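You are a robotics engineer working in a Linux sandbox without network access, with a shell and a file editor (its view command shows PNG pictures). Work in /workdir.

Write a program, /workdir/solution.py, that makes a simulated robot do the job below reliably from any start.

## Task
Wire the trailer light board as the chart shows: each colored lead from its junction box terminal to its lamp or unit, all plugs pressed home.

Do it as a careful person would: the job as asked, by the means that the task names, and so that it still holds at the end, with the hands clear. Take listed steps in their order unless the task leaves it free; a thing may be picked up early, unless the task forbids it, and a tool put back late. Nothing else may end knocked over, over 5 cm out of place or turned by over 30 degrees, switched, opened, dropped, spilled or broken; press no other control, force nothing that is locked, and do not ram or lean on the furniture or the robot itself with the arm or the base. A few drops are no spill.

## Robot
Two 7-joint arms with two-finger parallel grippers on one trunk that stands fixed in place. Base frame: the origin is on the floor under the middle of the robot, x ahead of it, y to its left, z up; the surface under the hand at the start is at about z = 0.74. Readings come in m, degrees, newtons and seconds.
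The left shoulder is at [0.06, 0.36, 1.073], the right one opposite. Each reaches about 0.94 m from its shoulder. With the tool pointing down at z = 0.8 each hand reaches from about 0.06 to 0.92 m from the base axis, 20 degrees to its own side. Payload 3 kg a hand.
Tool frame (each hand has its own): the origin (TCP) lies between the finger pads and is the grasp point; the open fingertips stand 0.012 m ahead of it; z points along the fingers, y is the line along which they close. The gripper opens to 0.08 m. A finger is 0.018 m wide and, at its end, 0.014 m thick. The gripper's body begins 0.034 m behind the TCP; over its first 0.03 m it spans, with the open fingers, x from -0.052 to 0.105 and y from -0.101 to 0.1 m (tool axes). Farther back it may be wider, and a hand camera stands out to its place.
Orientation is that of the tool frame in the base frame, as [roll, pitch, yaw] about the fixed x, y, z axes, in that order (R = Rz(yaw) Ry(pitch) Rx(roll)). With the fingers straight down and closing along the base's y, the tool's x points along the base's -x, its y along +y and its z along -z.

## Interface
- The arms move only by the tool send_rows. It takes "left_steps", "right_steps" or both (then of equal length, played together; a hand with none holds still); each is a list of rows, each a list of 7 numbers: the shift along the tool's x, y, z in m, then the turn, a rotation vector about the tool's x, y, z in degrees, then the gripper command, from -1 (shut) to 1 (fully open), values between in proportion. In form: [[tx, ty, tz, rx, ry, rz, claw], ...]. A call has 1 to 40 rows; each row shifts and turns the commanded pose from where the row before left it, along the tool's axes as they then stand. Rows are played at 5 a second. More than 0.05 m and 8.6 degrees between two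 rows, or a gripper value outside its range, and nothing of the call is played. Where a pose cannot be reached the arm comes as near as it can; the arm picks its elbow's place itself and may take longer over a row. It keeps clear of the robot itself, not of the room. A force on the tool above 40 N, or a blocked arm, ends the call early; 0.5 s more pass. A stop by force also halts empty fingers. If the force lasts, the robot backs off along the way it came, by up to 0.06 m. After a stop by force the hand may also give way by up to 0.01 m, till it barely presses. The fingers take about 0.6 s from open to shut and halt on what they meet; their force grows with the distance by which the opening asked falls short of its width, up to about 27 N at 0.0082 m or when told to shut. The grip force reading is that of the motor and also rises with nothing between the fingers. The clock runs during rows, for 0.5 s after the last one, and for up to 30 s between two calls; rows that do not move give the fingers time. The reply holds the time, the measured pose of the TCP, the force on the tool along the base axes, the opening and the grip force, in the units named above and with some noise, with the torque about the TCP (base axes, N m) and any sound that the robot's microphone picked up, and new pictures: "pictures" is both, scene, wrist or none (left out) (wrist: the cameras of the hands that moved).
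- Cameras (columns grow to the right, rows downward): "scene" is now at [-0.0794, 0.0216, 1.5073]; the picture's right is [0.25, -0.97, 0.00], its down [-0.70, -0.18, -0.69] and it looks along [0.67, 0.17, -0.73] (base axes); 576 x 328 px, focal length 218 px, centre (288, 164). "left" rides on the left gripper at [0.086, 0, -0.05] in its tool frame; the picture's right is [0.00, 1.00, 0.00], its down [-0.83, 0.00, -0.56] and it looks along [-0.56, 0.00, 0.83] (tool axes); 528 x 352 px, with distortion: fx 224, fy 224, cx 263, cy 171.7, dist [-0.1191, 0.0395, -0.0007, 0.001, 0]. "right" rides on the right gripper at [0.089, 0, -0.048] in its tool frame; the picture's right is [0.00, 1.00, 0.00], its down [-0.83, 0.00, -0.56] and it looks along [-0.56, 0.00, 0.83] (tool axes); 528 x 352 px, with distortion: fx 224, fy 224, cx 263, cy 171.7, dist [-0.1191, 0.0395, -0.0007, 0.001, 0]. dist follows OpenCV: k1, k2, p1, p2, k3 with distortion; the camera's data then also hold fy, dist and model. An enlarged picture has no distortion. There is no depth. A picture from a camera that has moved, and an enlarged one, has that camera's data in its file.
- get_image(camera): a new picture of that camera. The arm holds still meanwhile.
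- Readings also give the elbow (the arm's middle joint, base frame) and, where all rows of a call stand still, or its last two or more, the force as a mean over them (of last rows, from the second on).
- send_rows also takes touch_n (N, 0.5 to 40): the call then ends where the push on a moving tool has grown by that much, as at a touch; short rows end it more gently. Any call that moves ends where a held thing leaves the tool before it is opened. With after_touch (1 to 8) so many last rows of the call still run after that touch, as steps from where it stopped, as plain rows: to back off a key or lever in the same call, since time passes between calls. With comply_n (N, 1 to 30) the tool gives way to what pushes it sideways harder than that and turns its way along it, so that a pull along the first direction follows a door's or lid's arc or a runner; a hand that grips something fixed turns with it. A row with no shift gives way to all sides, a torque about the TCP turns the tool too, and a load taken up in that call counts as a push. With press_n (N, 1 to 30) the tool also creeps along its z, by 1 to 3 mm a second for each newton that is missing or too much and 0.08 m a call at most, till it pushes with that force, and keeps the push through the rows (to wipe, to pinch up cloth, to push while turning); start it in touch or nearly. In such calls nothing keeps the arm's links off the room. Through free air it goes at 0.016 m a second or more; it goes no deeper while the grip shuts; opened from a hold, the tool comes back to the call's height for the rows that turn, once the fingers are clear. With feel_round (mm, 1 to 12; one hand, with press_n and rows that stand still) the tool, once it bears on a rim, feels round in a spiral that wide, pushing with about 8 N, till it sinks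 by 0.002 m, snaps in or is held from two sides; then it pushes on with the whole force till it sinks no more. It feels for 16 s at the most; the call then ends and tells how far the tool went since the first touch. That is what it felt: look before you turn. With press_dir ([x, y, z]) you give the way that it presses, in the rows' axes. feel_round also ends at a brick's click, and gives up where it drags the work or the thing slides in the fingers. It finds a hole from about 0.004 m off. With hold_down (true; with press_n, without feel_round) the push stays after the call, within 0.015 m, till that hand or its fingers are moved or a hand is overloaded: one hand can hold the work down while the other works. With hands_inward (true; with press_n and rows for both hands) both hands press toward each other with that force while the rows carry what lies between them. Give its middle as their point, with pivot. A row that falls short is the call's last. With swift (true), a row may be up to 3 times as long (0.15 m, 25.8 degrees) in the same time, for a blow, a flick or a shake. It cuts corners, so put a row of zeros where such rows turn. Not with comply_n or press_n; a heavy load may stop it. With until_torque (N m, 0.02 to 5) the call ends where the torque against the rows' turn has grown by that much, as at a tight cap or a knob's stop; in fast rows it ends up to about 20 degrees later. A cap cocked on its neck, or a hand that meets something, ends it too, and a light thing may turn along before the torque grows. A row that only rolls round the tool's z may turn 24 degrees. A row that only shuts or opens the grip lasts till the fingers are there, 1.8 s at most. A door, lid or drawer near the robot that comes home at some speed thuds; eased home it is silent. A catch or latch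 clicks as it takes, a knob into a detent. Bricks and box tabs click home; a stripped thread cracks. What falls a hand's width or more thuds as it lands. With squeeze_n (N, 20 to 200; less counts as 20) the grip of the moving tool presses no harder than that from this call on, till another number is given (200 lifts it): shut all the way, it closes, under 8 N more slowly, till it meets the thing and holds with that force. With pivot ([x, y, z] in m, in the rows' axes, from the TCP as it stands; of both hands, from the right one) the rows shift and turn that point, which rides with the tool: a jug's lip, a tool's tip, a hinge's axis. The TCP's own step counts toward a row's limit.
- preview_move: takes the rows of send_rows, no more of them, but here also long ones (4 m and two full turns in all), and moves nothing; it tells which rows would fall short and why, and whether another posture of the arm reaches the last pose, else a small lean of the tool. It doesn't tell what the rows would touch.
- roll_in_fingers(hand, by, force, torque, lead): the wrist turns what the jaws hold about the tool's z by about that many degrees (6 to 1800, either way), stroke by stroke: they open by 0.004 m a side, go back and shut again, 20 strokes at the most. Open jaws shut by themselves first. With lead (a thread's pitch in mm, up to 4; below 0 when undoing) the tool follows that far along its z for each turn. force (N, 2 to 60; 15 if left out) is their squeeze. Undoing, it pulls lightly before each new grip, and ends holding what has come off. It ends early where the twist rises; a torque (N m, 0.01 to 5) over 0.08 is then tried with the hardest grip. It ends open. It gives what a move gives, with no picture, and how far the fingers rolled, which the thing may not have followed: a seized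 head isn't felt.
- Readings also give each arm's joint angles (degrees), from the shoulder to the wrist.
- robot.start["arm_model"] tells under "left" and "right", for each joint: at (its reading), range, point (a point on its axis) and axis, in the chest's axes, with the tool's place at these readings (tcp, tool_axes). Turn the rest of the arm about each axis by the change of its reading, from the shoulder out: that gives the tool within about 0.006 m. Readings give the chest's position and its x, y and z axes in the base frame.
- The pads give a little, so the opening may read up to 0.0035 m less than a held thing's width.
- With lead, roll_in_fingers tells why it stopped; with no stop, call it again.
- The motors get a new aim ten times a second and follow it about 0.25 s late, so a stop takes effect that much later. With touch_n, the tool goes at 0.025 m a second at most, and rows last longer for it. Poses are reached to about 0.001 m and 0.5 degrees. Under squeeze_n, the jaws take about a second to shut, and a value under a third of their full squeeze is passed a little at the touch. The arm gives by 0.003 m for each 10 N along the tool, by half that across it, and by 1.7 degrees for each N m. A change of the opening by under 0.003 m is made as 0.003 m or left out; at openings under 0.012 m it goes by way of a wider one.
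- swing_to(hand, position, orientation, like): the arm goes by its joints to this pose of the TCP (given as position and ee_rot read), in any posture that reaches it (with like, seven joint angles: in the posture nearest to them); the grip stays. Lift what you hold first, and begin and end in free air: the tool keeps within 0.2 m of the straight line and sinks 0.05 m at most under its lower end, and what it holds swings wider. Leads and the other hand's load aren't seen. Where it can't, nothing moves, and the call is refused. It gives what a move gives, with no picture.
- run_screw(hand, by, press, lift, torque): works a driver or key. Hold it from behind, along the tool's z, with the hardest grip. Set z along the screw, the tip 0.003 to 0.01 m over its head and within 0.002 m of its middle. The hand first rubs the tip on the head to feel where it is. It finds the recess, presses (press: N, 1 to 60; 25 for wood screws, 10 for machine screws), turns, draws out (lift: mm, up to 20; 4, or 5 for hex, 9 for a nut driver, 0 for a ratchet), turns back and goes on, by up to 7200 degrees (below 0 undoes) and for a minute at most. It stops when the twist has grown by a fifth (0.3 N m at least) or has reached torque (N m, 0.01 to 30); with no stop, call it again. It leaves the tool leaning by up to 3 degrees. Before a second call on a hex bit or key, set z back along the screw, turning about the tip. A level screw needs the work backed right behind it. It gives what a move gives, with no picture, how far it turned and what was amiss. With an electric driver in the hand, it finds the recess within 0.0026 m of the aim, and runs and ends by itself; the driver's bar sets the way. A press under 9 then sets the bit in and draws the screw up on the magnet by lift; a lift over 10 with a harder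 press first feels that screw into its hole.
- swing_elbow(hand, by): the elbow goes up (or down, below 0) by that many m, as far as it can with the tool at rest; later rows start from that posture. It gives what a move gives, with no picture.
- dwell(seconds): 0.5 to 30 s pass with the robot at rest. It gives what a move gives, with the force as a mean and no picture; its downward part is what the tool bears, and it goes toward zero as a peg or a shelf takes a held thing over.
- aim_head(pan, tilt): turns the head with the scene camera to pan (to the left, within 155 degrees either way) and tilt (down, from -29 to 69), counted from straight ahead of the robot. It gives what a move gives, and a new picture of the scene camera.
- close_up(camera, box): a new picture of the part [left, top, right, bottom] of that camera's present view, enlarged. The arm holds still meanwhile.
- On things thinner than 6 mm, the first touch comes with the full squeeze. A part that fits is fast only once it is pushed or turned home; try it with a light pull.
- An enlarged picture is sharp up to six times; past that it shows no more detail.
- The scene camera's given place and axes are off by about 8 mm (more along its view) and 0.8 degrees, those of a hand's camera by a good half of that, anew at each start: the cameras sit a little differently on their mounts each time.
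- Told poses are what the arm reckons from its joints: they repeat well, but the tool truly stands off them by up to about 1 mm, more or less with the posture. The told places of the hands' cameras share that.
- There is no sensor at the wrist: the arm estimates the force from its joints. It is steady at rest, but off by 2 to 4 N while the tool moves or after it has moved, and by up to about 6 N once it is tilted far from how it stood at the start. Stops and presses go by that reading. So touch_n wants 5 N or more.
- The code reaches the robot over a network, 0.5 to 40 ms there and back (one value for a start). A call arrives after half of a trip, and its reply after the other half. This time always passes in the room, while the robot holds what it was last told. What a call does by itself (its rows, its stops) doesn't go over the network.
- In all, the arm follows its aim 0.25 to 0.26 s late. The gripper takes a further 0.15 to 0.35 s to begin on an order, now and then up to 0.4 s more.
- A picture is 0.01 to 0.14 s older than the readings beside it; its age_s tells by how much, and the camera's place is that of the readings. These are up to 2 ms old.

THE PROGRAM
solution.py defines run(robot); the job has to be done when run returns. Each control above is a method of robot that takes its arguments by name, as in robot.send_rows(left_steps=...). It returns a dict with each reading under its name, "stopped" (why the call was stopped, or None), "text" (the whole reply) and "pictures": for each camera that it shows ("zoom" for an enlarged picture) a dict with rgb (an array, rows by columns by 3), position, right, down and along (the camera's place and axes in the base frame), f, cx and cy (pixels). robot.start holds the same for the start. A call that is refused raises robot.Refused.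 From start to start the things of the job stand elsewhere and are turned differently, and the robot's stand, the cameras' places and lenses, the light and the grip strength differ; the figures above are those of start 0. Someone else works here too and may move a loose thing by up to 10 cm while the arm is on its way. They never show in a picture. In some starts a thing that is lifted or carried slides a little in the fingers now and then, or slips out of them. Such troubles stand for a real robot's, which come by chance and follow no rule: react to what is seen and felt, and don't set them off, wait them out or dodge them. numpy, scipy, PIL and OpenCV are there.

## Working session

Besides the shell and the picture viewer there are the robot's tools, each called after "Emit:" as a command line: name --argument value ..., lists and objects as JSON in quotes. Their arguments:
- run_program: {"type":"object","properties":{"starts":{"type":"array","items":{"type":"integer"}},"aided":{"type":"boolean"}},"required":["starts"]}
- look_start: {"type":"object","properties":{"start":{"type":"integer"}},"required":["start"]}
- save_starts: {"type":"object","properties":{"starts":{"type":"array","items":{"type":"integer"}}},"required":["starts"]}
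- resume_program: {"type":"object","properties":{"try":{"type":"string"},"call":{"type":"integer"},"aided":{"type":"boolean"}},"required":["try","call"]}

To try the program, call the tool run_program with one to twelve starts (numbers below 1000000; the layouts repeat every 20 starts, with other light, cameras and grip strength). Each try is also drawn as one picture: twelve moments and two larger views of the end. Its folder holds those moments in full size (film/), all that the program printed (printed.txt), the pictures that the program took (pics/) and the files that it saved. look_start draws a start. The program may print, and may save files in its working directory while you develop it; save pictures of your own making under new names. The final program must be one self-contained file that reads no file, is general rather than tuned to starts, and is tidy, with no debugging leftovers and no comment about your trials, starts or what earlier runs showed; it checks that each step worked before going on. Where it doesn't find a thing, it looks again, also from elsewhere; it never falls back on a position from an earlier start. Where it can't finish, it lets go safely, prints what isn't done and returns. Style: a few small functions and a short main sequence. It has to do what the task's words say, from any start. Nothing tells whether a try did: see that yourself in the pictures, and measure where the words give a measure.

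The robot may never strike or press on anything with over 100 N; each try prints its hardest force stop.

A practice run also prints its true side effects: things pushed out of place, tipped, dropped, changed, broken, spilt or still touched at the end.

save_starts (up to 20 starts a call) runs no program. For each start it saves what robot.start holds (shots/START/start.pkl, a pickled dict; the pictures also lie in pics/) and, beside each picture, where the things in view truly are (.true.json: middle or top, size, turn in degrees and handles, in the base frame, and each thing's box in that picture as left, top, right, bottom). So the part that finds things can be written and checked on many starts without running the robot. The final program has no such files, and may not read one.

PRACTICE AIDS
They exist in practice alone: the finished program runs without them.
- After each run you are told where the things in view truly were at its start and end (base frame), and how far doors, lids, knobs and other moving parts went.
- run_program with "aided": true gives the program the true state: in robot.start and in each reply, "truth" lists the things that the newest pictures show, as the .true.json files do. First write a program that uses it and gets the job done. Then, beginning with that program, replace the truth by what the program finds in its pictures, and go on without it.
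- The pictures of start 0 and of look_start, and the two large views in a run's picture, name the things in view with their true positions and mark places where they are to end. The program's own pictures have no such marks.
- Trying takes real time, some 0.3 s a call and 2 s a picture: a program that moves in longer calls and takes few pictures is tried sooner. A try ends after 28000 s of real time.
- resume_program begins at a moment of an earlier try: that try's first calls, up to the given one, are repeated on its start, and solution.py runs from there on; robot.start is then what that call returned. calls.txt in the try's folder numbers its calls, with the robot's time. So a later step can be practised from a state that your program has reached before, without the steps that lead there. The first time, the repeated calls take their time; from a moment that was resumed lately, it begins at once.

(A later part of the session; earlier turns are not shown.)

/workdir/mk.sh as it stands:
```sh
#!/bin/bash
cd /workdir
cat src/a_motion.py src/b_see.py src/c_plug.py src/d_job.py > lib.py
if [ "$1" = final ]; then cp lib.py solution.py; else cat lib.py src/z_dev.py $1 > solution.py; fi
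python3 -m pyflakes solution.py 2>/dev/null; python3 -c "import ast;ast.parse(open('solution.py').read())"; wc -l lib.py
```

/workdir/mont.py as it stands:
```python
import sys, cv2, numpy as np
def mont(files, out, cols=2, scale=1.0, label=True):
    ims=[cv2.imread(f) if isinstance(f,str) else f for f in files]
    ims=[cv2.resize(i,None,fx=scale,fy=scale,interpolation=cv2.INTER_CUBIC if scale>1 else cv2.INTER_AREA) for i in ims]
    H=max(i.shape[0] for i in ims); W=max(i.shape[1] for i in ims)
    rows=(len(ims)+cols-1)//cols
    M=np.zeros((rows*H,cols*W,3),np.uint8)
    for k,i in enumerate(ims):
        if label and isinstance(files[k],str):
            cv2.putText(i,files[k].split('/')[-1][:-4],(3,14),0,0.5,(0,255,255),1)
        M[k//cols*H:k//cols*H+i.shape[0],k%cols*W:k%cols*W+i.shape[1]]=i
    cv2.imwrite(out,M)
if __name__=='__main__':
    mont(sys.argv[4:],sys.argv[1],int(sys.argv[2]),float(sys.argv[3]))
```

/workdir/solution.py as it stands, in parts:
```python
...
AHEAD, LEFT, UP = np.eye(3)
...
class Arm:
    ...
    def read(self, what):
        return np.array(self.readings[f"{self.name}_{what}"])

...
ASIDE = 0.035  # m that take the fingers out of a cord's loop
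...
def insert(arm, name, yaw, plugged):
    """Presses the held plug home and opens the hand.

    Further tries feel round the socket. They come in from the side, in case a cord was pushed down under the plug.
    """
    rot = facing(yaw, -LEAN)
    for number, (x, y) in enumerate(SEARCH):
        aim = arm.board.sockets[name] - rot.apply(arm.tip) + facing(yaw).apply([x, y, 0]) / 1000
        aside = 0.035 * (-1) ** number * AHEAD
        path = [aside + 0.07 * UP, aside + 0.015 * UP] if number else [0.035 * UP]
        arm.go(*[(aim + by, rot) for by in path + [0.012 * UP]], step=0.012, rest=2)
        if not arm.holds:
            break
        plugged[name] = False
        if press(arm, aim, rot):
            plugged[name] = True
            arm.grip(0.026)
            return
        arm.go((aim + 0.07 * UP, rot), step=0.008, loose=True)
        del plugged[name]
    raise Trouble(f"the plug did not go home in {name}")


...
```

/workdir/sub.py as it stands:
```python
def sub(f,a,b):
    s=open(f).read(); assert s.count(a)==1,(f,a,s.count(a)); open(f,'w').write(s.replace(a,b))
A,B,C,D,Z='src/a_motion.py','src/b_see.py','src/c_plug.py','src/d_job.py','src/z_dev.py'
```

View /workdir/view/a.png

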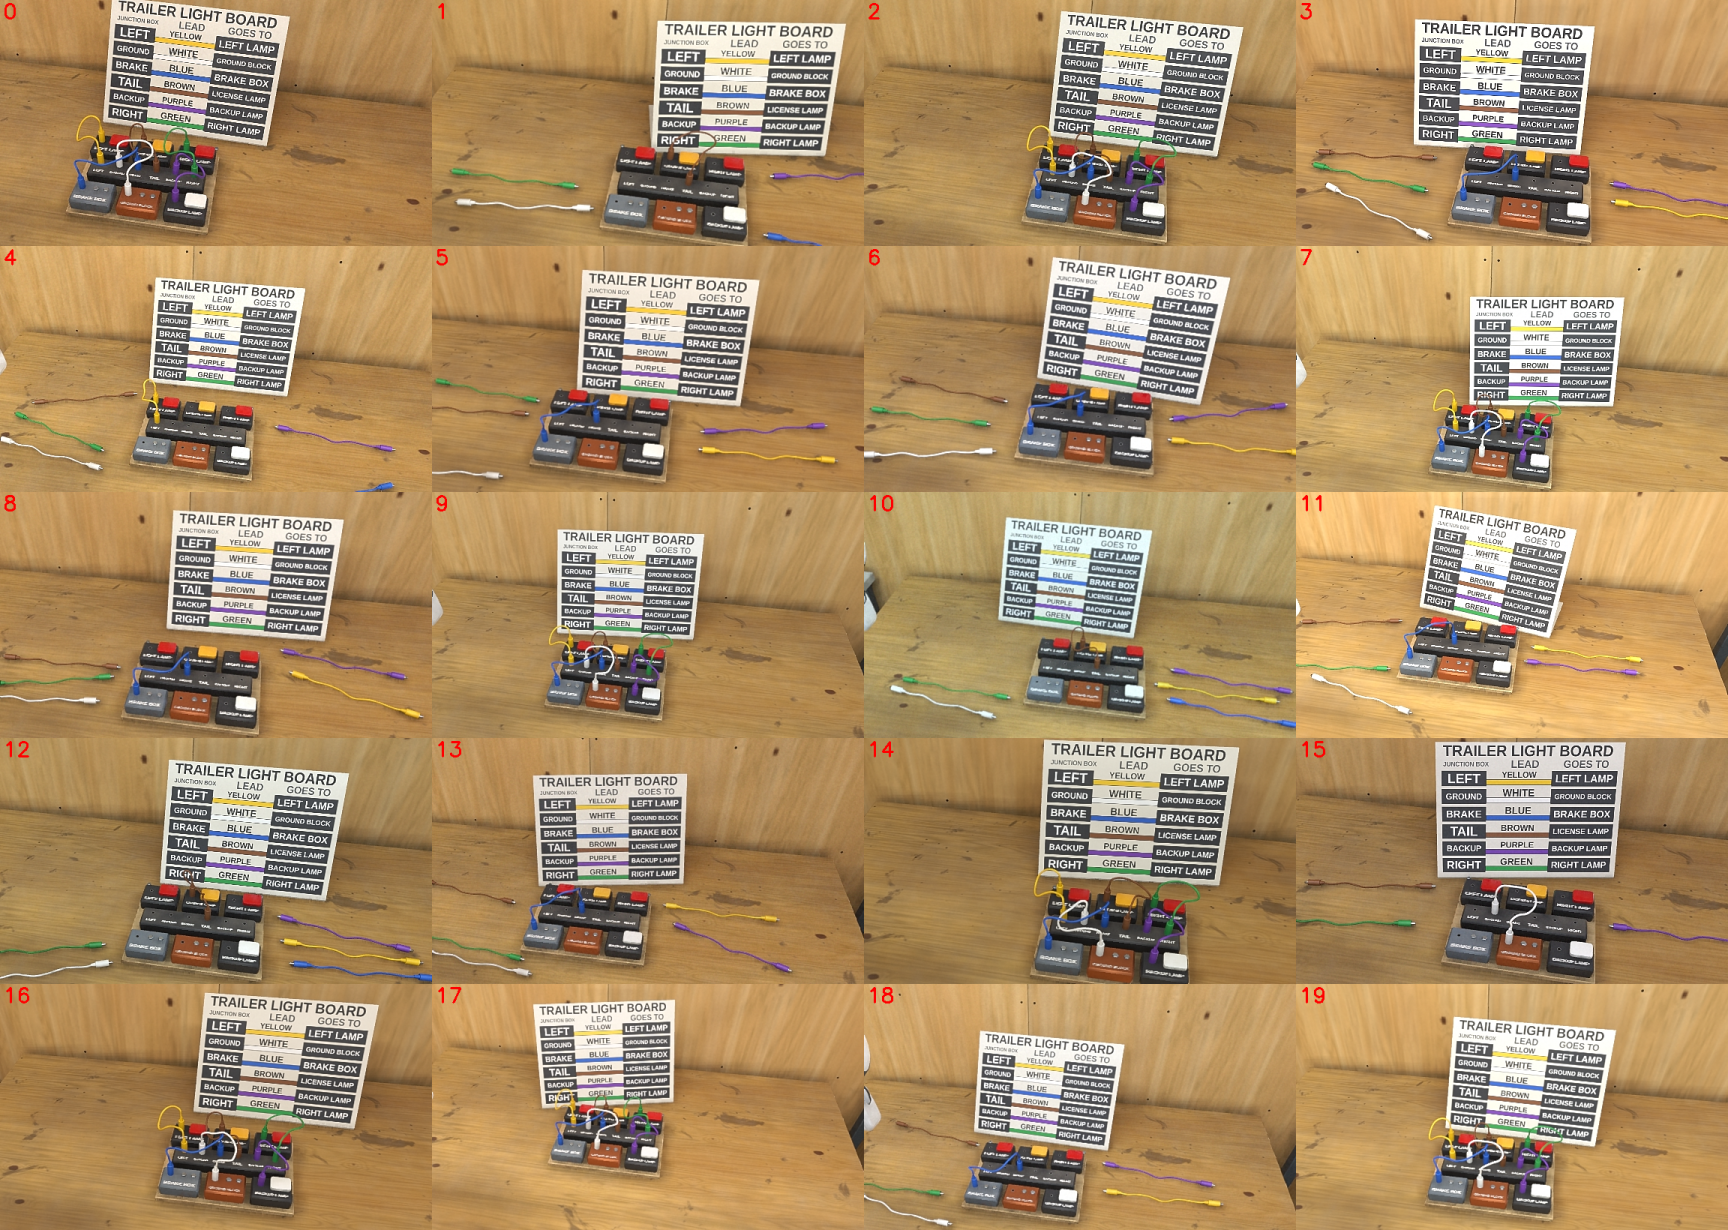

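```bash
cd /workdir; cat > e41.py <<'EOF'
from sub import *
sub(D, "aside = 0.035 * (-1) ** number * AHEAD", "aside = ASIDE * (-1) ** number * AHEAD")
EOF
python3 e41.py; ./mk.sh final; rm -rf old/src_027; cp -r src old/src_027; cp solution.py old/final_027.py
python3 - <<'EOF'
import ast,collections
s=open('solution.py').read(); t=ast.parse(s)
loads=collections.Counter(n.id for n in ast.walk(t) if isinstance(n,ast.Name) and isinstance(n.ctx,ast.Load))
attrs=collections.Counter(n.attr for n in ast.walk(t) if isinstance(n,ast.Attribute) and isinstance(n.ctx,ast.Load))
for n in ast.walk(t):
    if isinstance(n,(ast.FunctionDef,ast.ClassDef)) and not loads[n.name] and not attrs[n.name] and not n.name.startswith('__'): print('unused def',n.name)
    if isinstance(n,ast.Name) and isinstance(n.ctx,ast.Store) and not loads[n.id] and n.id!='_' and not attrs[n.id]: print('unused name',n.id)
    if isinstance(n,ast.Attribute) and isinstance(n.ctx,ast.Store) and not attrs[n.attr]: print('unused attr',n.attr)
    if isinstance(n,ast.alias) and not loads[(n.asname or n.name)]: print('unused import',n.name)
    if isinstance(n,ast.FunctionDef):
        l={m.id for m in ast.walk(n) if isinstance(m,ast.Name) and isinstance(m.ctx,ast.Load)}
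        for m in ast.walk(n):
            if isinstance(m,ast.Name) and isinstance(m.ctx,ast.Store) and m.id not in l and m.id!='_': print('unused local',n.name,m.id)
        for a in n.args.args:
            if a.arg not in l and a.arg!='self': print('unused arg',n.name,a.arg)
print(max(map(len,s.split('\n'))), 'open(' in s, 'truth' in s)
EOF
```

```text
764 lib.py
unused def run
120 False False
```

Emit:
run_program --starts '[5104,27305,83106,410,66211,190312,7733,505018,34215,911108,12419,48627]'

```text
start 5104: the program ran to its end; ended at 1283 s after 632 calls; force stops 0; side effects: none; picture: runs/027_start5104/film.png
truly, at the start (base frame, m): yellow lead middle [0.528, -0.183, 0.743]; yellow plug middle [0.488, -0.058, 0.747], turned 21.0 degrees; yellow plug middle [0.569, -0.307, 0.747], turned -166.0 degrees; white lead middle [0.53, 0.444, 0.743]; white plug middle [0.552, 0.573, 0.747], turned -9.0 degrees; white plug middle [0.507, 0.315, 0.747], turned 169.0 degrees; blue lead middle [0.516, -0.267, 0.743]; blue plug middle [0.463, -0.148, 0.747], turned 27.0 degrees; blue plug middle [0.568, -0.387, 0.747], turned -159.0 degrees; brown lead middle [0.753, 0.425, 0.743]; brown plug middle [0.713, 0.549, 0.747], turned 18.0 degrees; brown plug middle [0.793, 0.3, 0.747], turned -163.0 degrees; purple lead middle [0.711, -0.281, 0.743]; purple plug middle [0.726, -0.151, 0.747], turned -3.0 degrees; purple plug middle [0.697, -0.411, 0.747], turned 170.0 degrees; green lead middle [0.609, 0.453, 0.743]
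truly, at the end (base frame, m): yellow lead middle [0.703, 0.225, 0.831]; yellow plug middle [0.73, 0.204, 0.797], turned 122.0 degrees; yellow plug middle [0.655, 0.186, 0.797], turned 179.0 degrees; white lead middle [0.626, 0.099, 0.852]; white plug middle [0.575, 0.104, 0.797], turned -76.0 degrees; white plug middle [0.655, 0.143, 0.797], turned -101.0 degrees; blue lead middle [0.611, 0.153, 0.839]; blue plug middle [0.655, 0.101, 0.797], turned 176.0 degrees; brown lead middle [0.699, 0.11, 0.826]; brown plug middle [0.73, 0.104, 0.798], turned 119.0 degrees; brown plug middle [0.655, 0.059, 0.798], turned -170.0 degrees; purple lead middle [0.626, -0.019, 0.848]; purple plug middle [0.576, 0.004, 0.796], turned -14.0 degrees; purple plug middle [0.655, 0.017, 0.797], turned 177.0 degrees; green lead middle [0.71, -0.039, 0.841]; green plug middle [0.655, -0.025, 0.796], turned 9.0 degrees

start 27305: the program ran to its end; ended at 1294 s after 643 calls; force stops 0; side effects: none; picture: runs/027_start27305/film.png
truly, at the start (base frame, m): yellow lead middle [0.644, -0.243, 0.743]; yellow plug middle [0.638, -0.112, 0.747], turned 6.0 degrees; yellow plug middle [0.652, -0.374, 0.747], turned 180.0 degrees; white lead middle [0.48, 0.482, 0.743]; white plug middle [0.474, 0.612, 0.747], turned 3.0 degrees; white plug middle [0.486, 0.351, 0.747], turned -178.0 degrees; blue lead middle [0.512, -0.17, 0.743]; blue plug middle [0.493, -0.041, 0.747], turned 12.0 degrees; blue plug middle [0.532, -0.299, 0.747], turned -174.0 degrees; brown lead middle [0.68, 0.483, 0.743]; brown plug middle [0.672, 0.614, 0.747], turned 4.0 degrees; brown plug middle [0.687, 0.353, 0.747], turned -178.0 degrees; purple lead middle [0.73, -0.242, 0.743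]; purple plug middle [0.7, -0.115, 0.747], turned 16.0 degrees; purple plug middle [0.761, -0.369, 0.747], turned -170.0 degrees; green lead middle [0.758, 0.468, 0.743]
truly, at the end (base frame, m): yellow lead middle [0.704, 0.274, 0.829]; yellow plug middle [0.731, 0.254, 0.797], turned 123.0 degrees; yellow plug middle [0.655, 0.235, 0.798], turned 178.0 degrees; white lead middle [0.632, 0.149, 0.852]; white plug middle [0.576, 0.154, 0.797], turned 1.0 degrees; white plug middle [0.655, 0.193, 0.797], turned -175.0 degrees; blue lead middle [0.614, 0.21, 0.844]; blue plug middle [0.655, 0.151, 0.797], turned 175.0 degrees; brown lead middle [0.7, 0.158, 0.823]; brown plug middle [0.731, 0.154, 0.797], turned 132.0 degrees; brown plug middle [0.655, 0.109, 0.797], turned -175.0 degrees; purple lead middle [0.627, 0.031, 0.848]; purple plug middle [0.576, 0.054, 0.796], turned -11.0 degrees; purple plug middle [0.655, 0.067, 0.797], turned 172.0 degrees; green lead middle [0.71, 0.01, 0.841]; green plug middle [0.655, 0.024, 0.797], turned 8.0 degrees

start 83106: the program ran to its end; ended at 1441 s after 720 calls; force stops 0; side effects: none; picture: runs/027_start83106/film.png
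truly, at the start (base frame, m): yellow lead middle [0.696, -0.308, 0.743]; yellow plug middle [0.693, -0.177, 0.747], turned 4.0 degrees; yellow plug middle [0.7, -0.439, 0.747], turned 178.0 degrees; white lead middle [0.562, 0.377, 0.743]; white plug middle [0.535, 0.505, 0.747], turned 12.0 degrees; white plug middle [0.588, 0.249, 0.747], turned -169.0 degrees; blue lead middle [0.557, -0.198, 0.743]; blue plug middle [0.499, -0.081, 0.747], turned 30.0 degrees; blue plug middle [0.615, -0.315, 0.747], turned -156.0 degrees; brown lead middle [0.785, 0.389, 0.743]; brown plug middle [0.804, 0.518, 0.747], turned -8.0 degrees; brown plug middle [0.765, 0.259, 0.747], turned 171.0 degrees; purple lead middle [0.813, -0.306, 0.743]; purple plug middle [0.77, -0.182, 0.747], turned 22.0 degrees; purple plug middle [0.856, -0.429, 0.747], turned -164.0 degrees; green lead middle [0.677, 0.413, 0.743]
truly, at the end (base frame, m): yellow lead middle [0.755, 0.173, 0.828]; yellow plug middle [0.78, 0.154, 0.797], turned 119.0 degrees; yellow plug middle [0.705, 0.136, 0.797], turned 172.0 degrees; white lead middle [0.682, 0.049, 0.849]; white plug middle [0.626, 0.054, 0.797], turned -5.0 degrees; white plug middle [0.705, 0.093, 0.797], turned -158.0 degrees; blue lead middle [0.662, 0.104, 0.838]; blue plug middle [0.626, 0.154, 0.797], turned 122.0 degrees; blue plug middle [0.705, 0.051, 0.797], turned 169.0 degrees; brown lead middle [0.749, 0.063, 0.831]; brown plug middle [0.78, 0.054, 0.796], turned 35.0 degrees; brown plug middle [0.705, 0.01, 0.797], turned -98.0 degrees; purple lead middle [0.669, -0.011, 0.848]; purple plug middle [0.705, -0.033, 0.797], turned -91.0 degrees; purple plug middle [0.626, -0.046, 0.797], turned -83.0 degrees; green lead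 middle [0.761, -0.088, 0.835]

start 410: the program ran to its end; ended at 1378 s after 677 calls; force stops 0; side effects: none; picture: runs/027_start410/film.png
truly, at the start (base frame, m): yellow lead middle [0.697, -0.3, 0.743]; yellow plug middle [0.703, -0.169, 0.747], turned 1.0 degrees; yellow plug middle [0.692, -0.43, 0.747], turned 174.0 degrees; white lead middle [0.55, 0.39, 0.743]; white plug middle [0.573, 0.519, 0.747], turned -9.0 degrees; white plug middle [0.527, 0.261, 0.747], turned 169.0 degrees; blue lead middle [0.636, -0.328, 0.743]; blue plug middle [0.652, -0.198, 0.747], turned -4.0 degrees; blue plug middle [0.62, -0.458, 0.747], turned 171.0 degrees; brown lead middle [0.855, 0.268, 0.743]; brown plug middle [0.851, 0.398, 0.747], turned 3.0 degrees; brown plug middle [0.859, 0.137, 0.747], turned -179.0 degrees; purple lead middle [0.749, -0.344, 0.743]; purple plug middle [0.764, -0.214, 0.747], turned -3.0 degrees; purple plug middle [0.735, -0.474, 0.747], turned 170.0 degrees; green lead middle [0.602, 0.371, 0.743]
truly, at the end (base frame, m): yellow lead middle [0.752, 0.174, 0.83]; yellow plug middle [0.78, 0.153, 0.796], turned 118.0 degrees; yellow plug middle [0.705, 0.135, 0.796], turned 179.0 degrees; white lead middle [0.681, 0.046, 0.82]; white plug middle [0.626, 0.054, 0.797], turned 2.0 degrees; white plug middle [0.705, 0.093, 0.796], turned -171.0 degrees; blue lead middle [0.661, 0.104, 0.845]; blue plug middle [0.625, 0.154, 0.796], turned 121.0 degrees; blue plug middle [0.705, 0.051, 0.797], turned 176.0 degrees; brown lead middle [0.749, 0.057, 0.822]; brown plug middle [0.78, 0.053, 0.797], turned 143.0 degrees; brown plug middle [0.705, 0.009, 0.797], turned -174.0 degrees; purple lead middle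 [0.676, -0.069, 0.849]; purple plug middle [0.626, -0.046, 0.797], turned -10.0 degrees; purple plug middle [0.705, -0.033, 0.798], turned 176.0 degrees; green lead middle [0.76, -0.09, 0.843]

start 66211: the program ran to its end; ended at 1348 s after 661 calls; force stops 0; side effects: none; picture: runs/027_start66211/film.png
truly, at the start (base frame, m): yellow lead middle [0.815, -0.162, 0.743]; yellow plug middle [0.816, -0.031, 0.747], turned 3.0 degrees; yellow plug middle [0.814, -0.293, 0.747], turned 176.0 degrees; white lead middle [0.56, 0.408, 0.743]; white plug middle [0.593, 0.534, 0.747], turned -14.0 degrees; white plug middle [0.526, 0.282, 0.747], turned 164.0 degrees; blue lead middle [0.648, -0.149, 0.743]; blue plug middle [0.687, -0.024, 0.747], turned -14.0 degrees; blue plug middle [0.609, -0.274, 0.747], turned 160.0 degrees; brown lead middle [0.838, 0.537, 0.743]; brown plug middle [0.812, 0.665, 0.747], turned 12.0 degrees; brown plug middle [0.863, 0.409, 0.747], turned -169.0 degrees; purple lead middle [0.757, -0.146, 0.743]; purple plug middle [0.754, -0.016, 0.747], turned 4.0 degrees; purple plug middle [0.76, -0.277, 0.747], turned 178.0 degrees; green lead middle [0.642, 0.51, 0.743]
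truly, at the end (base frame, m): yellow lead middle [0.801, 0.324, 0.833]; yellow plug middle [0.829, 0.303, 0.797], turned 118.0 degrees; yellow plug middle [0.755, 0.285, 0.796], turned 173.0 degrees; white lead middle [0.731, 0.198, 0.851]; white plug middle [0.676, 0.204, 0.796], turned 1.0 degrees; white plug middle [0.755, 0.243, 0.796], turned -174.0 degrees; blue lead middle [0.713, 0.255, 0.842]; blue plug middle [0.675, 0.304, 0.797], turned 118.0 degrees; blue plug middle [0.755, 0.201, 0.798], turned 174.0 degrees; brown lead middle [0.798, 0.21, 0.827]; brown plug middle [0.83, 0.204, 0.797], turned 123.0 degrees; brown plug middle [0.755, 0.159, 0.797], turned -171.0 degrees; purple lead middle [0.727, 0.081, 0.848]; purple plug middle [0.676, 0.104, 0.796], turned -8.0 degrees; purple plug middle [0.755, 0.117, 0.797], turned 173.0 degrees; green lead middle [0.8, 0.121, 0.831]

start 190312: the program ran to its end; ended at 1287 s after 639 calls; force stops 0; side effects: none; picture: runs/027_start190312/film.png
truly, at the start (base frame, m): yellow lead middle [0.643, -0.264, 0.743]; yellow plug middle [0.649, -0.133, 0.747], turned 0.0 degrees; yellow plug middle [0.637, -0.394, 0.747], turned 174.0 degrees; white lead middle [0.471, 0.394, 0.743]; white plug middle [0.427, 0.517, 0.747], turned 21.0 degrees; white plug middle [0.516, 0.271, 0.747], turned -161.0 degrees; blue lead middle [0.591, -0.284, 0.743]; blue plug middle [0.587, -0.154, 0.747], turned 5.0 degrees; blue plug middle [0.596, -0.415, 0.747], turned 179.0 degrees; brown lead middle [0.726, 0.423, 0.743]; brown plug middle [0.717, 0.553, 0.747], turned 5.0 degrees; brown plug middle [0.735, 0.293, 0.747], turned -177.0 degrees; purple lead middle [0.7, -0.253, 0.743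]; purple plug middle [0.726, -0.125, 0.747], turned -8.0 degrees; purple plug middle [0.674, -0.381, 0.747], turned 165.0 degrees; green lead middle [0.531, 0.427, 0.743]
truly, at the end (base frame, m): yellow lead middle [0.702, 0.225, 0.828]; yellow plug middle [0.73, 0.204, 0.796], turned 130.0 degrees; yellow plug middle [0.655, 0.186, 0.797], turned 178.0 degrees; white lead middle [0.632, 0.097, 0.821]; white plug middle [0.576, 0.104, 0.797], turned 3.0 degrees; white plug middle [0.655, 0.142, 0.797], turned -174.0 degrees; blue lead middle [0.612, 0.155, 0.844]; blue plug middle [0.576, 0.204, 0.796], turned 126.0 degrees; blue plug middle [0.655, 0.102, 0.797], turned 178.0 degrees; brown lead middle [0.7, 0.107, 0.818]; brown plug middle [0.731, 0.104, 0.797], turned 132.0 degrees; brown plug middle [0.655, 0.06, 0.798], turned -170.0 degrees; purple lead middle [0.628, -0.018, 0.848]; purple plug middle [0.576, 0.004, 0.796], turned -6.0 degrees; purple plug middle [0.655, 0.017, 0.797], turned 175.0 degrees; green lead middle [0.71, -0.04, 0.839]

start 7733: the program ran to its end; ended at 1349 s after 673 calls; force stops 0; side effects: none; picture: runs/027_start7733/film.png
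truly, at the start (base frame, m): yellow lead middle [0.8, -0.157, 0.743]; yellow plug middle [0.805, -0.026, 0.747], turned 1.0 degrees; yellow plug middle [0.796, -0.287, 0.747], turned 175.0 degrees; white lead middle [0.529, 0.434, 0.743]; white plug middle [0.543, 0.564, 0.747], turned -6.0 degrees; white plug middle [0.513, 0.304, 0.747], turned 173.0 degrees; blue lead middle [0.549, -0.059, 0.743]; blue plug middle [0.516, 0.067, 0.747], turned 18.0 degrees; blue plug middle [0.582, -0.186, 0.747], turned -168.0 degrees; brown lead middle [0.777, 0.551, 0.743]; brown plug middle [0.8, 0.679, 0.747], turned -9.0 degrees; brown plug middle [0.754, 0.422, 0.747], turned 169.0 degrees; purple lead middle [0.677, -0.175, 0.743]; purple plug middle [0.728, -0.054, 0.747], turned -20.0 degrees; purple plug middle [0.627, -0.295, 0.747], turned 154.0 degrees; green lead middle [0.575, 0.466, 0.743]
truly, at the end (base frame, m): yellow lead middle [0.752, 0.325, 0.828]; yellow plug middle [0.779, 0.304, 0.798], turned 134.0 degrees; yellow plug middle [0.705, 0.286, 0.797], turned 175.0 degrees; white lead middle [0.681, 0.199, 0.851]; white plug middle [0.626, 0.204, 0.797], turned 0.0 degrees; white plug middle [0.705, 0.243, 0.798], turned -172.0 degrees; blue lead middle [0.662, 0.253, 0.839]; blue plug middle [0.626, 0.304, 0.797], turned 119.0 degrees; blue plug middle [0.705, 0.201, 0.797], turned 175.0 degrees; brown lead middle [0.748, 0.209, 0.823]; brown plug middle [0.78, 0.204, 0.797], turned 135.0 degrees; brown plug middle [0.705, 0.159, 0.797], turned -169.0 degrees; purple lead middle [0.677, 0.081, 0.848]; purple plug middle [0.626, 0.104, 0.797], turned -13.0 degrees; purple plug middle [0.705, 0.117, 0.797], turned 170.0 degrees; green lead middle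 [0.75, 0.121, 0.826]

start 505018: the program ran to its end; ended at 1354 s after 666 calls; force stops 0; side effects: none; picture: runs/027_start505018/film.png
truly, at the start (base frame, m): yellow lead middle [0.649, -0.18, 0.743]; yellow plug middle [0.647, -0.049, 0.747], turned 4.0 degrees; yellow plug middle [0.652, -0.31, 0.747], turned 177.0 degrees; white lead middle [0.5, 0.492, 0.743]; white plug middle [0.525, 0.62, 0.747], turned -11.0 degrees; white plug middle [0.474, 0.364, 0.747], turned 168.0 degrees; blue lead middle [0.503, -0.098, 0.743]; blue plug middle [0.46, 0.025, 0.747], turned 22.0 degrees; blue plug middle [0.546, -0.222, 0.747], turned -163.0 degrees; brown lead middle [0.805, 0.505, 0.743]; brown plug middle [0.831, 0.632, 0.747], turned -11.0 degrees; brown plug middle [0.777, 0.377, 0.747], turned 167.0 degrees; purple lead middle [0.737, -0.17, 0.743]; purple plug middle [0.753, -0.04, 0.747], turned -4.0 degrees; purple plug middle [0.721, -0.3, 0.747], turned 169.0 degrees; green lead middle [0.563, 0.547, 0.743]
truly, at the end (base frame, m): yellow lead middle [0.702, 0.326, 0.829]; yellow plug middle [0.729, 0.305, 0.797], turned 121.0 degrees; yellow plug middle [0.655, 0.286, 0.797], turned 180.0 degrees; white lead middle [0.63, 0.199, 0.85]; white plug middle [0.576, 0.204, 0.797], turned 3.0 degrees; white plug middle [0.655, 0.243, 0.796], turned -175.0 degrees; blue lead middle [0.613, 0.255, 0.84]; blue plug middle [0.575, 0.304, 0.797], turned 123.0 degrees; blue plug middle [0.655, 0.201, 0.796], turned 175.0 degrees; brown lead middle [0.7, 0.21, 0.823]; brown plug middle [0.73, 0.204, 0.797], turned 141.0 degrees; brown plug middle [0.655, 0.16, 0.798], turned -170.0 degrees; purple lead middle [0.628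, 0.082, 0.848]; purple plug middle [0.576, 0.104, 0.796], turned -11.0 degrees; purple plug middle [0.655, 0.117, 0.796], turned 179.0 degrees; green lead middle [0.702, 0.116, 0.817]

start 34215: the program ran to its end; ended at 1146 s after 570 calls; force stops 0; side effects: none; picture: runs/027_start34215/film.png
truly, at the start (base frame, m): yellow lead middle [0.516, -0.308, 0.743]; yellow plug middle [0.503, -0.178, 0.747], turned 9.0 degrees; yellow plug middle [0.529, -0.438, 0.747], turned -178.0 degrees; white lead middle [0.485, 0.301, 0.743]; white plug middle [0.513, 0.428, 0.747], turned -12.0 degrees; white plug middle [0.456, 0.173, 0.747], turned 167.0 degrees; blue lead middle [0.492, -0.23, 0.744]; blue plug middle [0.466, -0.102, 0.747], turned 12.0 degrees; blue plug middle [0.515, -0.358, 0.747], turned -159.0 degrees; brown lead middle [0.729, 0.397, 0.743]; brown plug middle [0.711, 0.526, 0.747], turned 9.0 degrees; brown plug middle [0.747, 0.267, 0.747], turned -173.0 degrees; purple lead middle [0.698, -0.305, 0.743]; purple plug middle [0.695, -0.174, 0.747], turned 4.0 degrees; purple plug middle [0.702, -0.435, 0.747], turned 178.0 degrees; green lead middle [0.603, 0.412, 0.743]
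truly, at the end (base frame, m): yellow lead middle [0.702, 0.175, 0.831]; yellow plug middle [0.729, 0.154, 0.797], turned 123.0 degrees; yellow plug middle [0.655, 0.136, 0.797], turned 175.0 degrees; white lead middle [0.614, 0.104, 0.827]; white plug middle [0.655, 0.093, 0.797], turned 10.0 degrees; white plug middle [0.576, 0.054, 0.796], turned -179.0 degrees; blue lead middle [0.614, 0.108, 0.844]; blue plug middle [0.576, 0.155, 0.797], turned 119.0 degrees; blue plug middle [0.655, 0.052, 0.797], turned 171.0 degrees; brown lead middle [0.709, 0.006, 0.83]; brown plug middle [0.655, 0.009, 0.797], turned 8.0 degrees; brown plug middle [0.73, 0.054, 0.798], turned 55.0 degrees; purple lead middle [0.627, -0.068, 0.849]; purple plug middle [0.576, -0.045, 0.796], turned -15.0 degrees; purple plug middle [0.655, -0.032, 0.797], turned 172.0 degrees; green lead middle [0.71, -0.09, 0.839]

start 911108: the program ran to its end; ended at 1276 s after 634 calls; force stops 0; side effects: none; picture: runs/027_start911108/film.png
truly, at the start (base frame, m): yellow lead middle [0.686, -0.285, 0.743]; yellow plug middle [0.729, -0.161, 0.747], turned -16.0 degrees; yellow plug middle [0.644, -0.409, 0.747], turned 158.0 degrees; white lead middle [0.555, 0.445, 0.743]; white plug middle [0.541, 0.575, 0.747], turned 6.0 degrees; white plug middle [0.568, 0.314, 0.747], turned -175.0 degrees; blue lead middle [0.495, -0.21, 0.743]; blue plug middle [0.457, -0.085, 0.747], turned 20.0 degrees; blue plug middle [0.532, -0.335, 0.747], turned -166.0 degrees; brown lead middle [0.683, 0.425, 0.743]; brown plug middle [0.679, 0.556, 0.747], turned 2.0 degrees; brown plug middle [0.686, 0.294, 0.747], turned -179.0 degrees; purple lead middle [0.787, -0.269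, 0.743]; purple plug middle [0.81, -0.14, 0.747], turned -7.0 degrees; purple plug middle [0.764, -0.398, 0.747], turned 166.0 degrees; green lead middle [0.617, 0.429, 0.743]
truly, at the end (base frame, m): yellow lead middle [0.703, 0.224, 0.828]; yellow plug middle [0.73, 0.204, 0.797], turned 121.0 degrees; yellow plug middle [0.655, 0.186, 0.797], turned 175.0 degrees; white lead middle [0.631, 0.099, 0.851]; white plug middle [0.576, 0.105, 0.798], turned 4.0 degrees; white plug middle [0.655, 0.143, 0.797], turned -174.0 degrees; blue lead middle [0.614, 0.156, 0.841]; blue plug middle [0.655, 0.101, 0.797], turned 175.0 degrees; brown lead middle [0.702, 0.11, 0.823]; brown plug middle [0.73, 0.104, 0.798], turned 141.0 degrees; brown plug middle [0.655, 0.06, 0.797], turned -176.0 degrees; purple lead middle [0.627, -0.018, 0.848]; purple plug middle [0.576, 0.005, 0.797], turned -10.0 degrees; purple plug middle [0.655, 0.018, 0.797], turned 175.0 degrees; green lead middle [0.71, -0.04, 0.841]; green plug middle [0.655, -0.025, 0.797], turned 9.0 degrees

start 12419: the program ran to its end; ended at 1271 s after 630 calls; force stops 0; side effects: none; picture: runs/027_start12419/film.png
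truly, at the start (base frame, m): yellow lead middle [0.546, -0.246, 0.743]; yellow plug middle [0.562, -0.116, 0.747], turned -4.0 degrees; yellow plug middle [0.531, -0.376, 0.747], turned 170.0 degrees; white lead middle [0.49, 0.425, 0.743]; white plug middle [0.454, 0.55, 0.747], turned 17.0 degrees; white plug middle [0.527, 0.299, 0.747], turned -164.0 degrees; blue lead middle [0.592, -0.265, 0.743]; blue plug middle [0.599, -0.135, 0.747], turned 0.0 degrees; blue plug middle [0.586, -0.396, 0.747], turned 175.0 degrees; brown lead middle [0.783, 0.427, 0.743]; brown plug middle [0.796, 0.557, 0.747], turned -5.0 degrees; brown plug middle [0.77, 0.297, 0.747], turned 173.0 degrees; purple lead middle [0.712, -0.264, 0.743]; purple plug middle [0.687, -0.136, 0.747], turned 14.0 degrees; purple plug middle [0.738, -0.392, 0.747], turned -172.0 degrees; green lead middle [0.702, 0.429, 0.743]
truly, at the end (base frame, m): yellow lead middle [0.703, 0.224, 0.829]; yellow plug middle [0.73, 0.204, 0.798], turned 119.0 degrees; yellow plug middle [0.655, 0.185, 0.798], turned 179.0 degrees; white lead middle [0.632, 0.096, 0.821]; white plug middle [0.576, 0.104, 0.796], turned 5.0 degrees; white plug middle [0.655, 0.142, 0.797], turned -176.0 degrees; blue lead middle [0.612, 0.154, 0.844]; blue plug middle [0.576, 0.204, 0.796], turned 113.0 degrees; blue plug middle [0.655, 0.101, 0.796], turned 177.0 degrees; brown lead middle [0.7, 0.11, 0.825]; brown plug middle [0.73, 0.104, 0.796], turned 139.0 degrees; brown plug middle [0.655, 0.06, 0.798], turned -172.0 degrees; purple lead middle [0.628, -0.018, 0.849]; purple plug middle [0.576, 0.004, 0.797], turned -13.0 degrees; purple plug middle [0.655, 0.017, 0.796], turned 178.0 degrees; green lead middle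 [0.711, -0.04, 0.839]

start 48627: the program ran to its end; ended at 1372 s after 677 calls; force stops 0; side effects: none; picture: runs/027_start48627/film.png
truly, at the start (base frame, m): yellow lead middle [0.64, -0.255, 0.743]; yellow plug middle [0.64, -0.124, 0.747], turned 3.0 degrees; yellow plug middle [0.64, -0.385, 0.747], turned 177.0 degrees; white lead middle [0.472, 0.28, 0.743]; white plug middle [0.465, 0.411, 0.747], turned 3.0 degrees; white plug middle [0.478, 0.15, 0.747], turned -178.0 degrees; blue lead middle [0.492, -0.196, 0.743]; blue plug middle [0.444, -0.075, 0.747], turned 25.0 degrees; blue plug middle [0.541, -0.318, 0.747], turned -161.0 degrees; brown lead middle [0.714, 0.458, 0.743]; brown plug middle [0.693, 0.587, 0.747], turned 10.0 degrees; brown plug middle [0.735, 0.328, 0.747], turned -172.0 degrees; purple lead middle [0.732, -0.296, 0.743]; purple plug middle [0.702, -0.169, 0.747], turned 17.0 degrees; purple plug middle [0.763, -0.423, 0.747], turned -170.0 degrees; green lead middle [0.613, 0.456, 0.743]
truly, at the end (base frame, m): yellow lead middle [0.703, 0.223, 0.828]; yellow plug middle [0.73, 0.204, 0.797], turned 121.0 degrees; yellow plug middle [0.655, 0.185, 0.797], turned 179.0 degrees; white lead middle [0.632, 0.096, 0.841]; white plug middle [0.576, 0.105, 0.798], turned 4.0 degrees; white plug middle [0.655, 0.143, 0.797], turned -175.0 degrees; blue lead middle [0.613, 0.154, 0.837]; blue plug middle [0.576, 0.204, 0.797], turned 123.0 degrees; blue plug middle [0.655, 0.101, 0.796], turned 178.0 degrees; brown lead middle [0.703, 0.107, 0.821]; brown plug middle [0.73, 0.104, 0.797], turned 134.0 degrees; brown plug middle [0.655, 0.06, 0.797], turned -171.0 degrees; purple lead middle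 [0.626, -0.018, 0.848]; purple plug middle [0.576, 0.005, 0.797], turned -15.0 degrees; purple plug middle [0.655, 0.017, 0.797], turned 178.0 degrees; green lead middle [0.71, -0.041, 0.835]
```

```bash
cd /workdir; cmp solution.py old/final_027.py && echo same; for d in runs/027_*; do echo "$d printed=[$(cat $d/printed.txt)] snaps=$(grep -c snap $d/calls.txt) pops=$(grep -c pop $d/calls.txt)"; done; tail -14 runs/027_start410/calls.txt | cut -c1-220; ls runs/027_start410/pics | tail -8; cat runs/027_start410/pics/$(ls runs/027_start410/pics | grep zoom.json | tail -1)
```

```text
same
runs/027_start12419 printed=[] snaps=0 pops=0
runs/027_start190312 printed=[] snaps=0 pops=0
runs/027_start27305 printed=[] snaps=0 pops=0
runs/027_start34215 printed=[] snaps=0 pops=0
runs/027_start410 printed=[] snaps=0 pops=0
runs/027_start48627 printed=[] snaps=0 pops=0
runs/027_start505018 printed=[] snaps=0 pops=0
runs/027_start5104 printed=[] snaps=0 pops=0
runs/027_start66211 printed=[] snaps=0 pops=0
runs/027_start7733 printed=[] snaps=0 pops=0
runs/027_start83106 printed=[] snaps=0 pops=0
runs/027_start911108 printed=[] snaps=0 pops=0
664 1352.8 s send_rows
665 1353.5 s send_rows
666 1354.3 s swing_to
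667 1359.8 s send_rows
668 1362.5 s send_rows
669 1364.1 s swing_to
670 1367.6 s send_rows
671 1367.6 s close_up
672 1369.7 s send_rows
673 1369.7 s close_up
674 1373.7 s send_rows
675 1373.7 s close_up
676 1376.9 s send_rows
677 1378.0 s swing_to
678_zoom.json
678_zoom.png
728_zoom.json
728_zoom.png
730_zoom.json
730_zoom.png
732_zoom.json
732_zoom.png
{"position": [0.6674, 0.145, 1.0553], "right": [0.9519, 0.3065, 0.0004], "down": [0.2791, -0.8674, 0.4121], "along": [0.1267, -0.3922, -0.9111], "f": 349.1, "cx": 262.9, "cy": 168.3, "age_s": 0.05}
```

```bash
cd /workdir; cat > t_end.py <<'EOF'
import glob, re, sys, cv2, numpy as np
from mont import mont
ims=[]
for d in sorted(glob.glob('runs/%s_start*'%sys.argv[1])):
    f=sorted(glob.glob(d+'/pics/*_zoom.png'),key=lambda f:int(re.findall(r'(\d+)_zoom',f)[0]))[int(sys.argv[2])]
    I=cv2.imread(f)[10:340,70:460].copy(); cv2.putText(I,d.split('start')[1],(4,20),0,0.7,(0,0,255),2); ims.append(I)
mont(ims,sys.argv[3],4,1.25)
EOF
python3 t_end.py 027 -3 view/a.png; python3 t_end.py 027 -1 view/b.png
```

```text
(no output)
```

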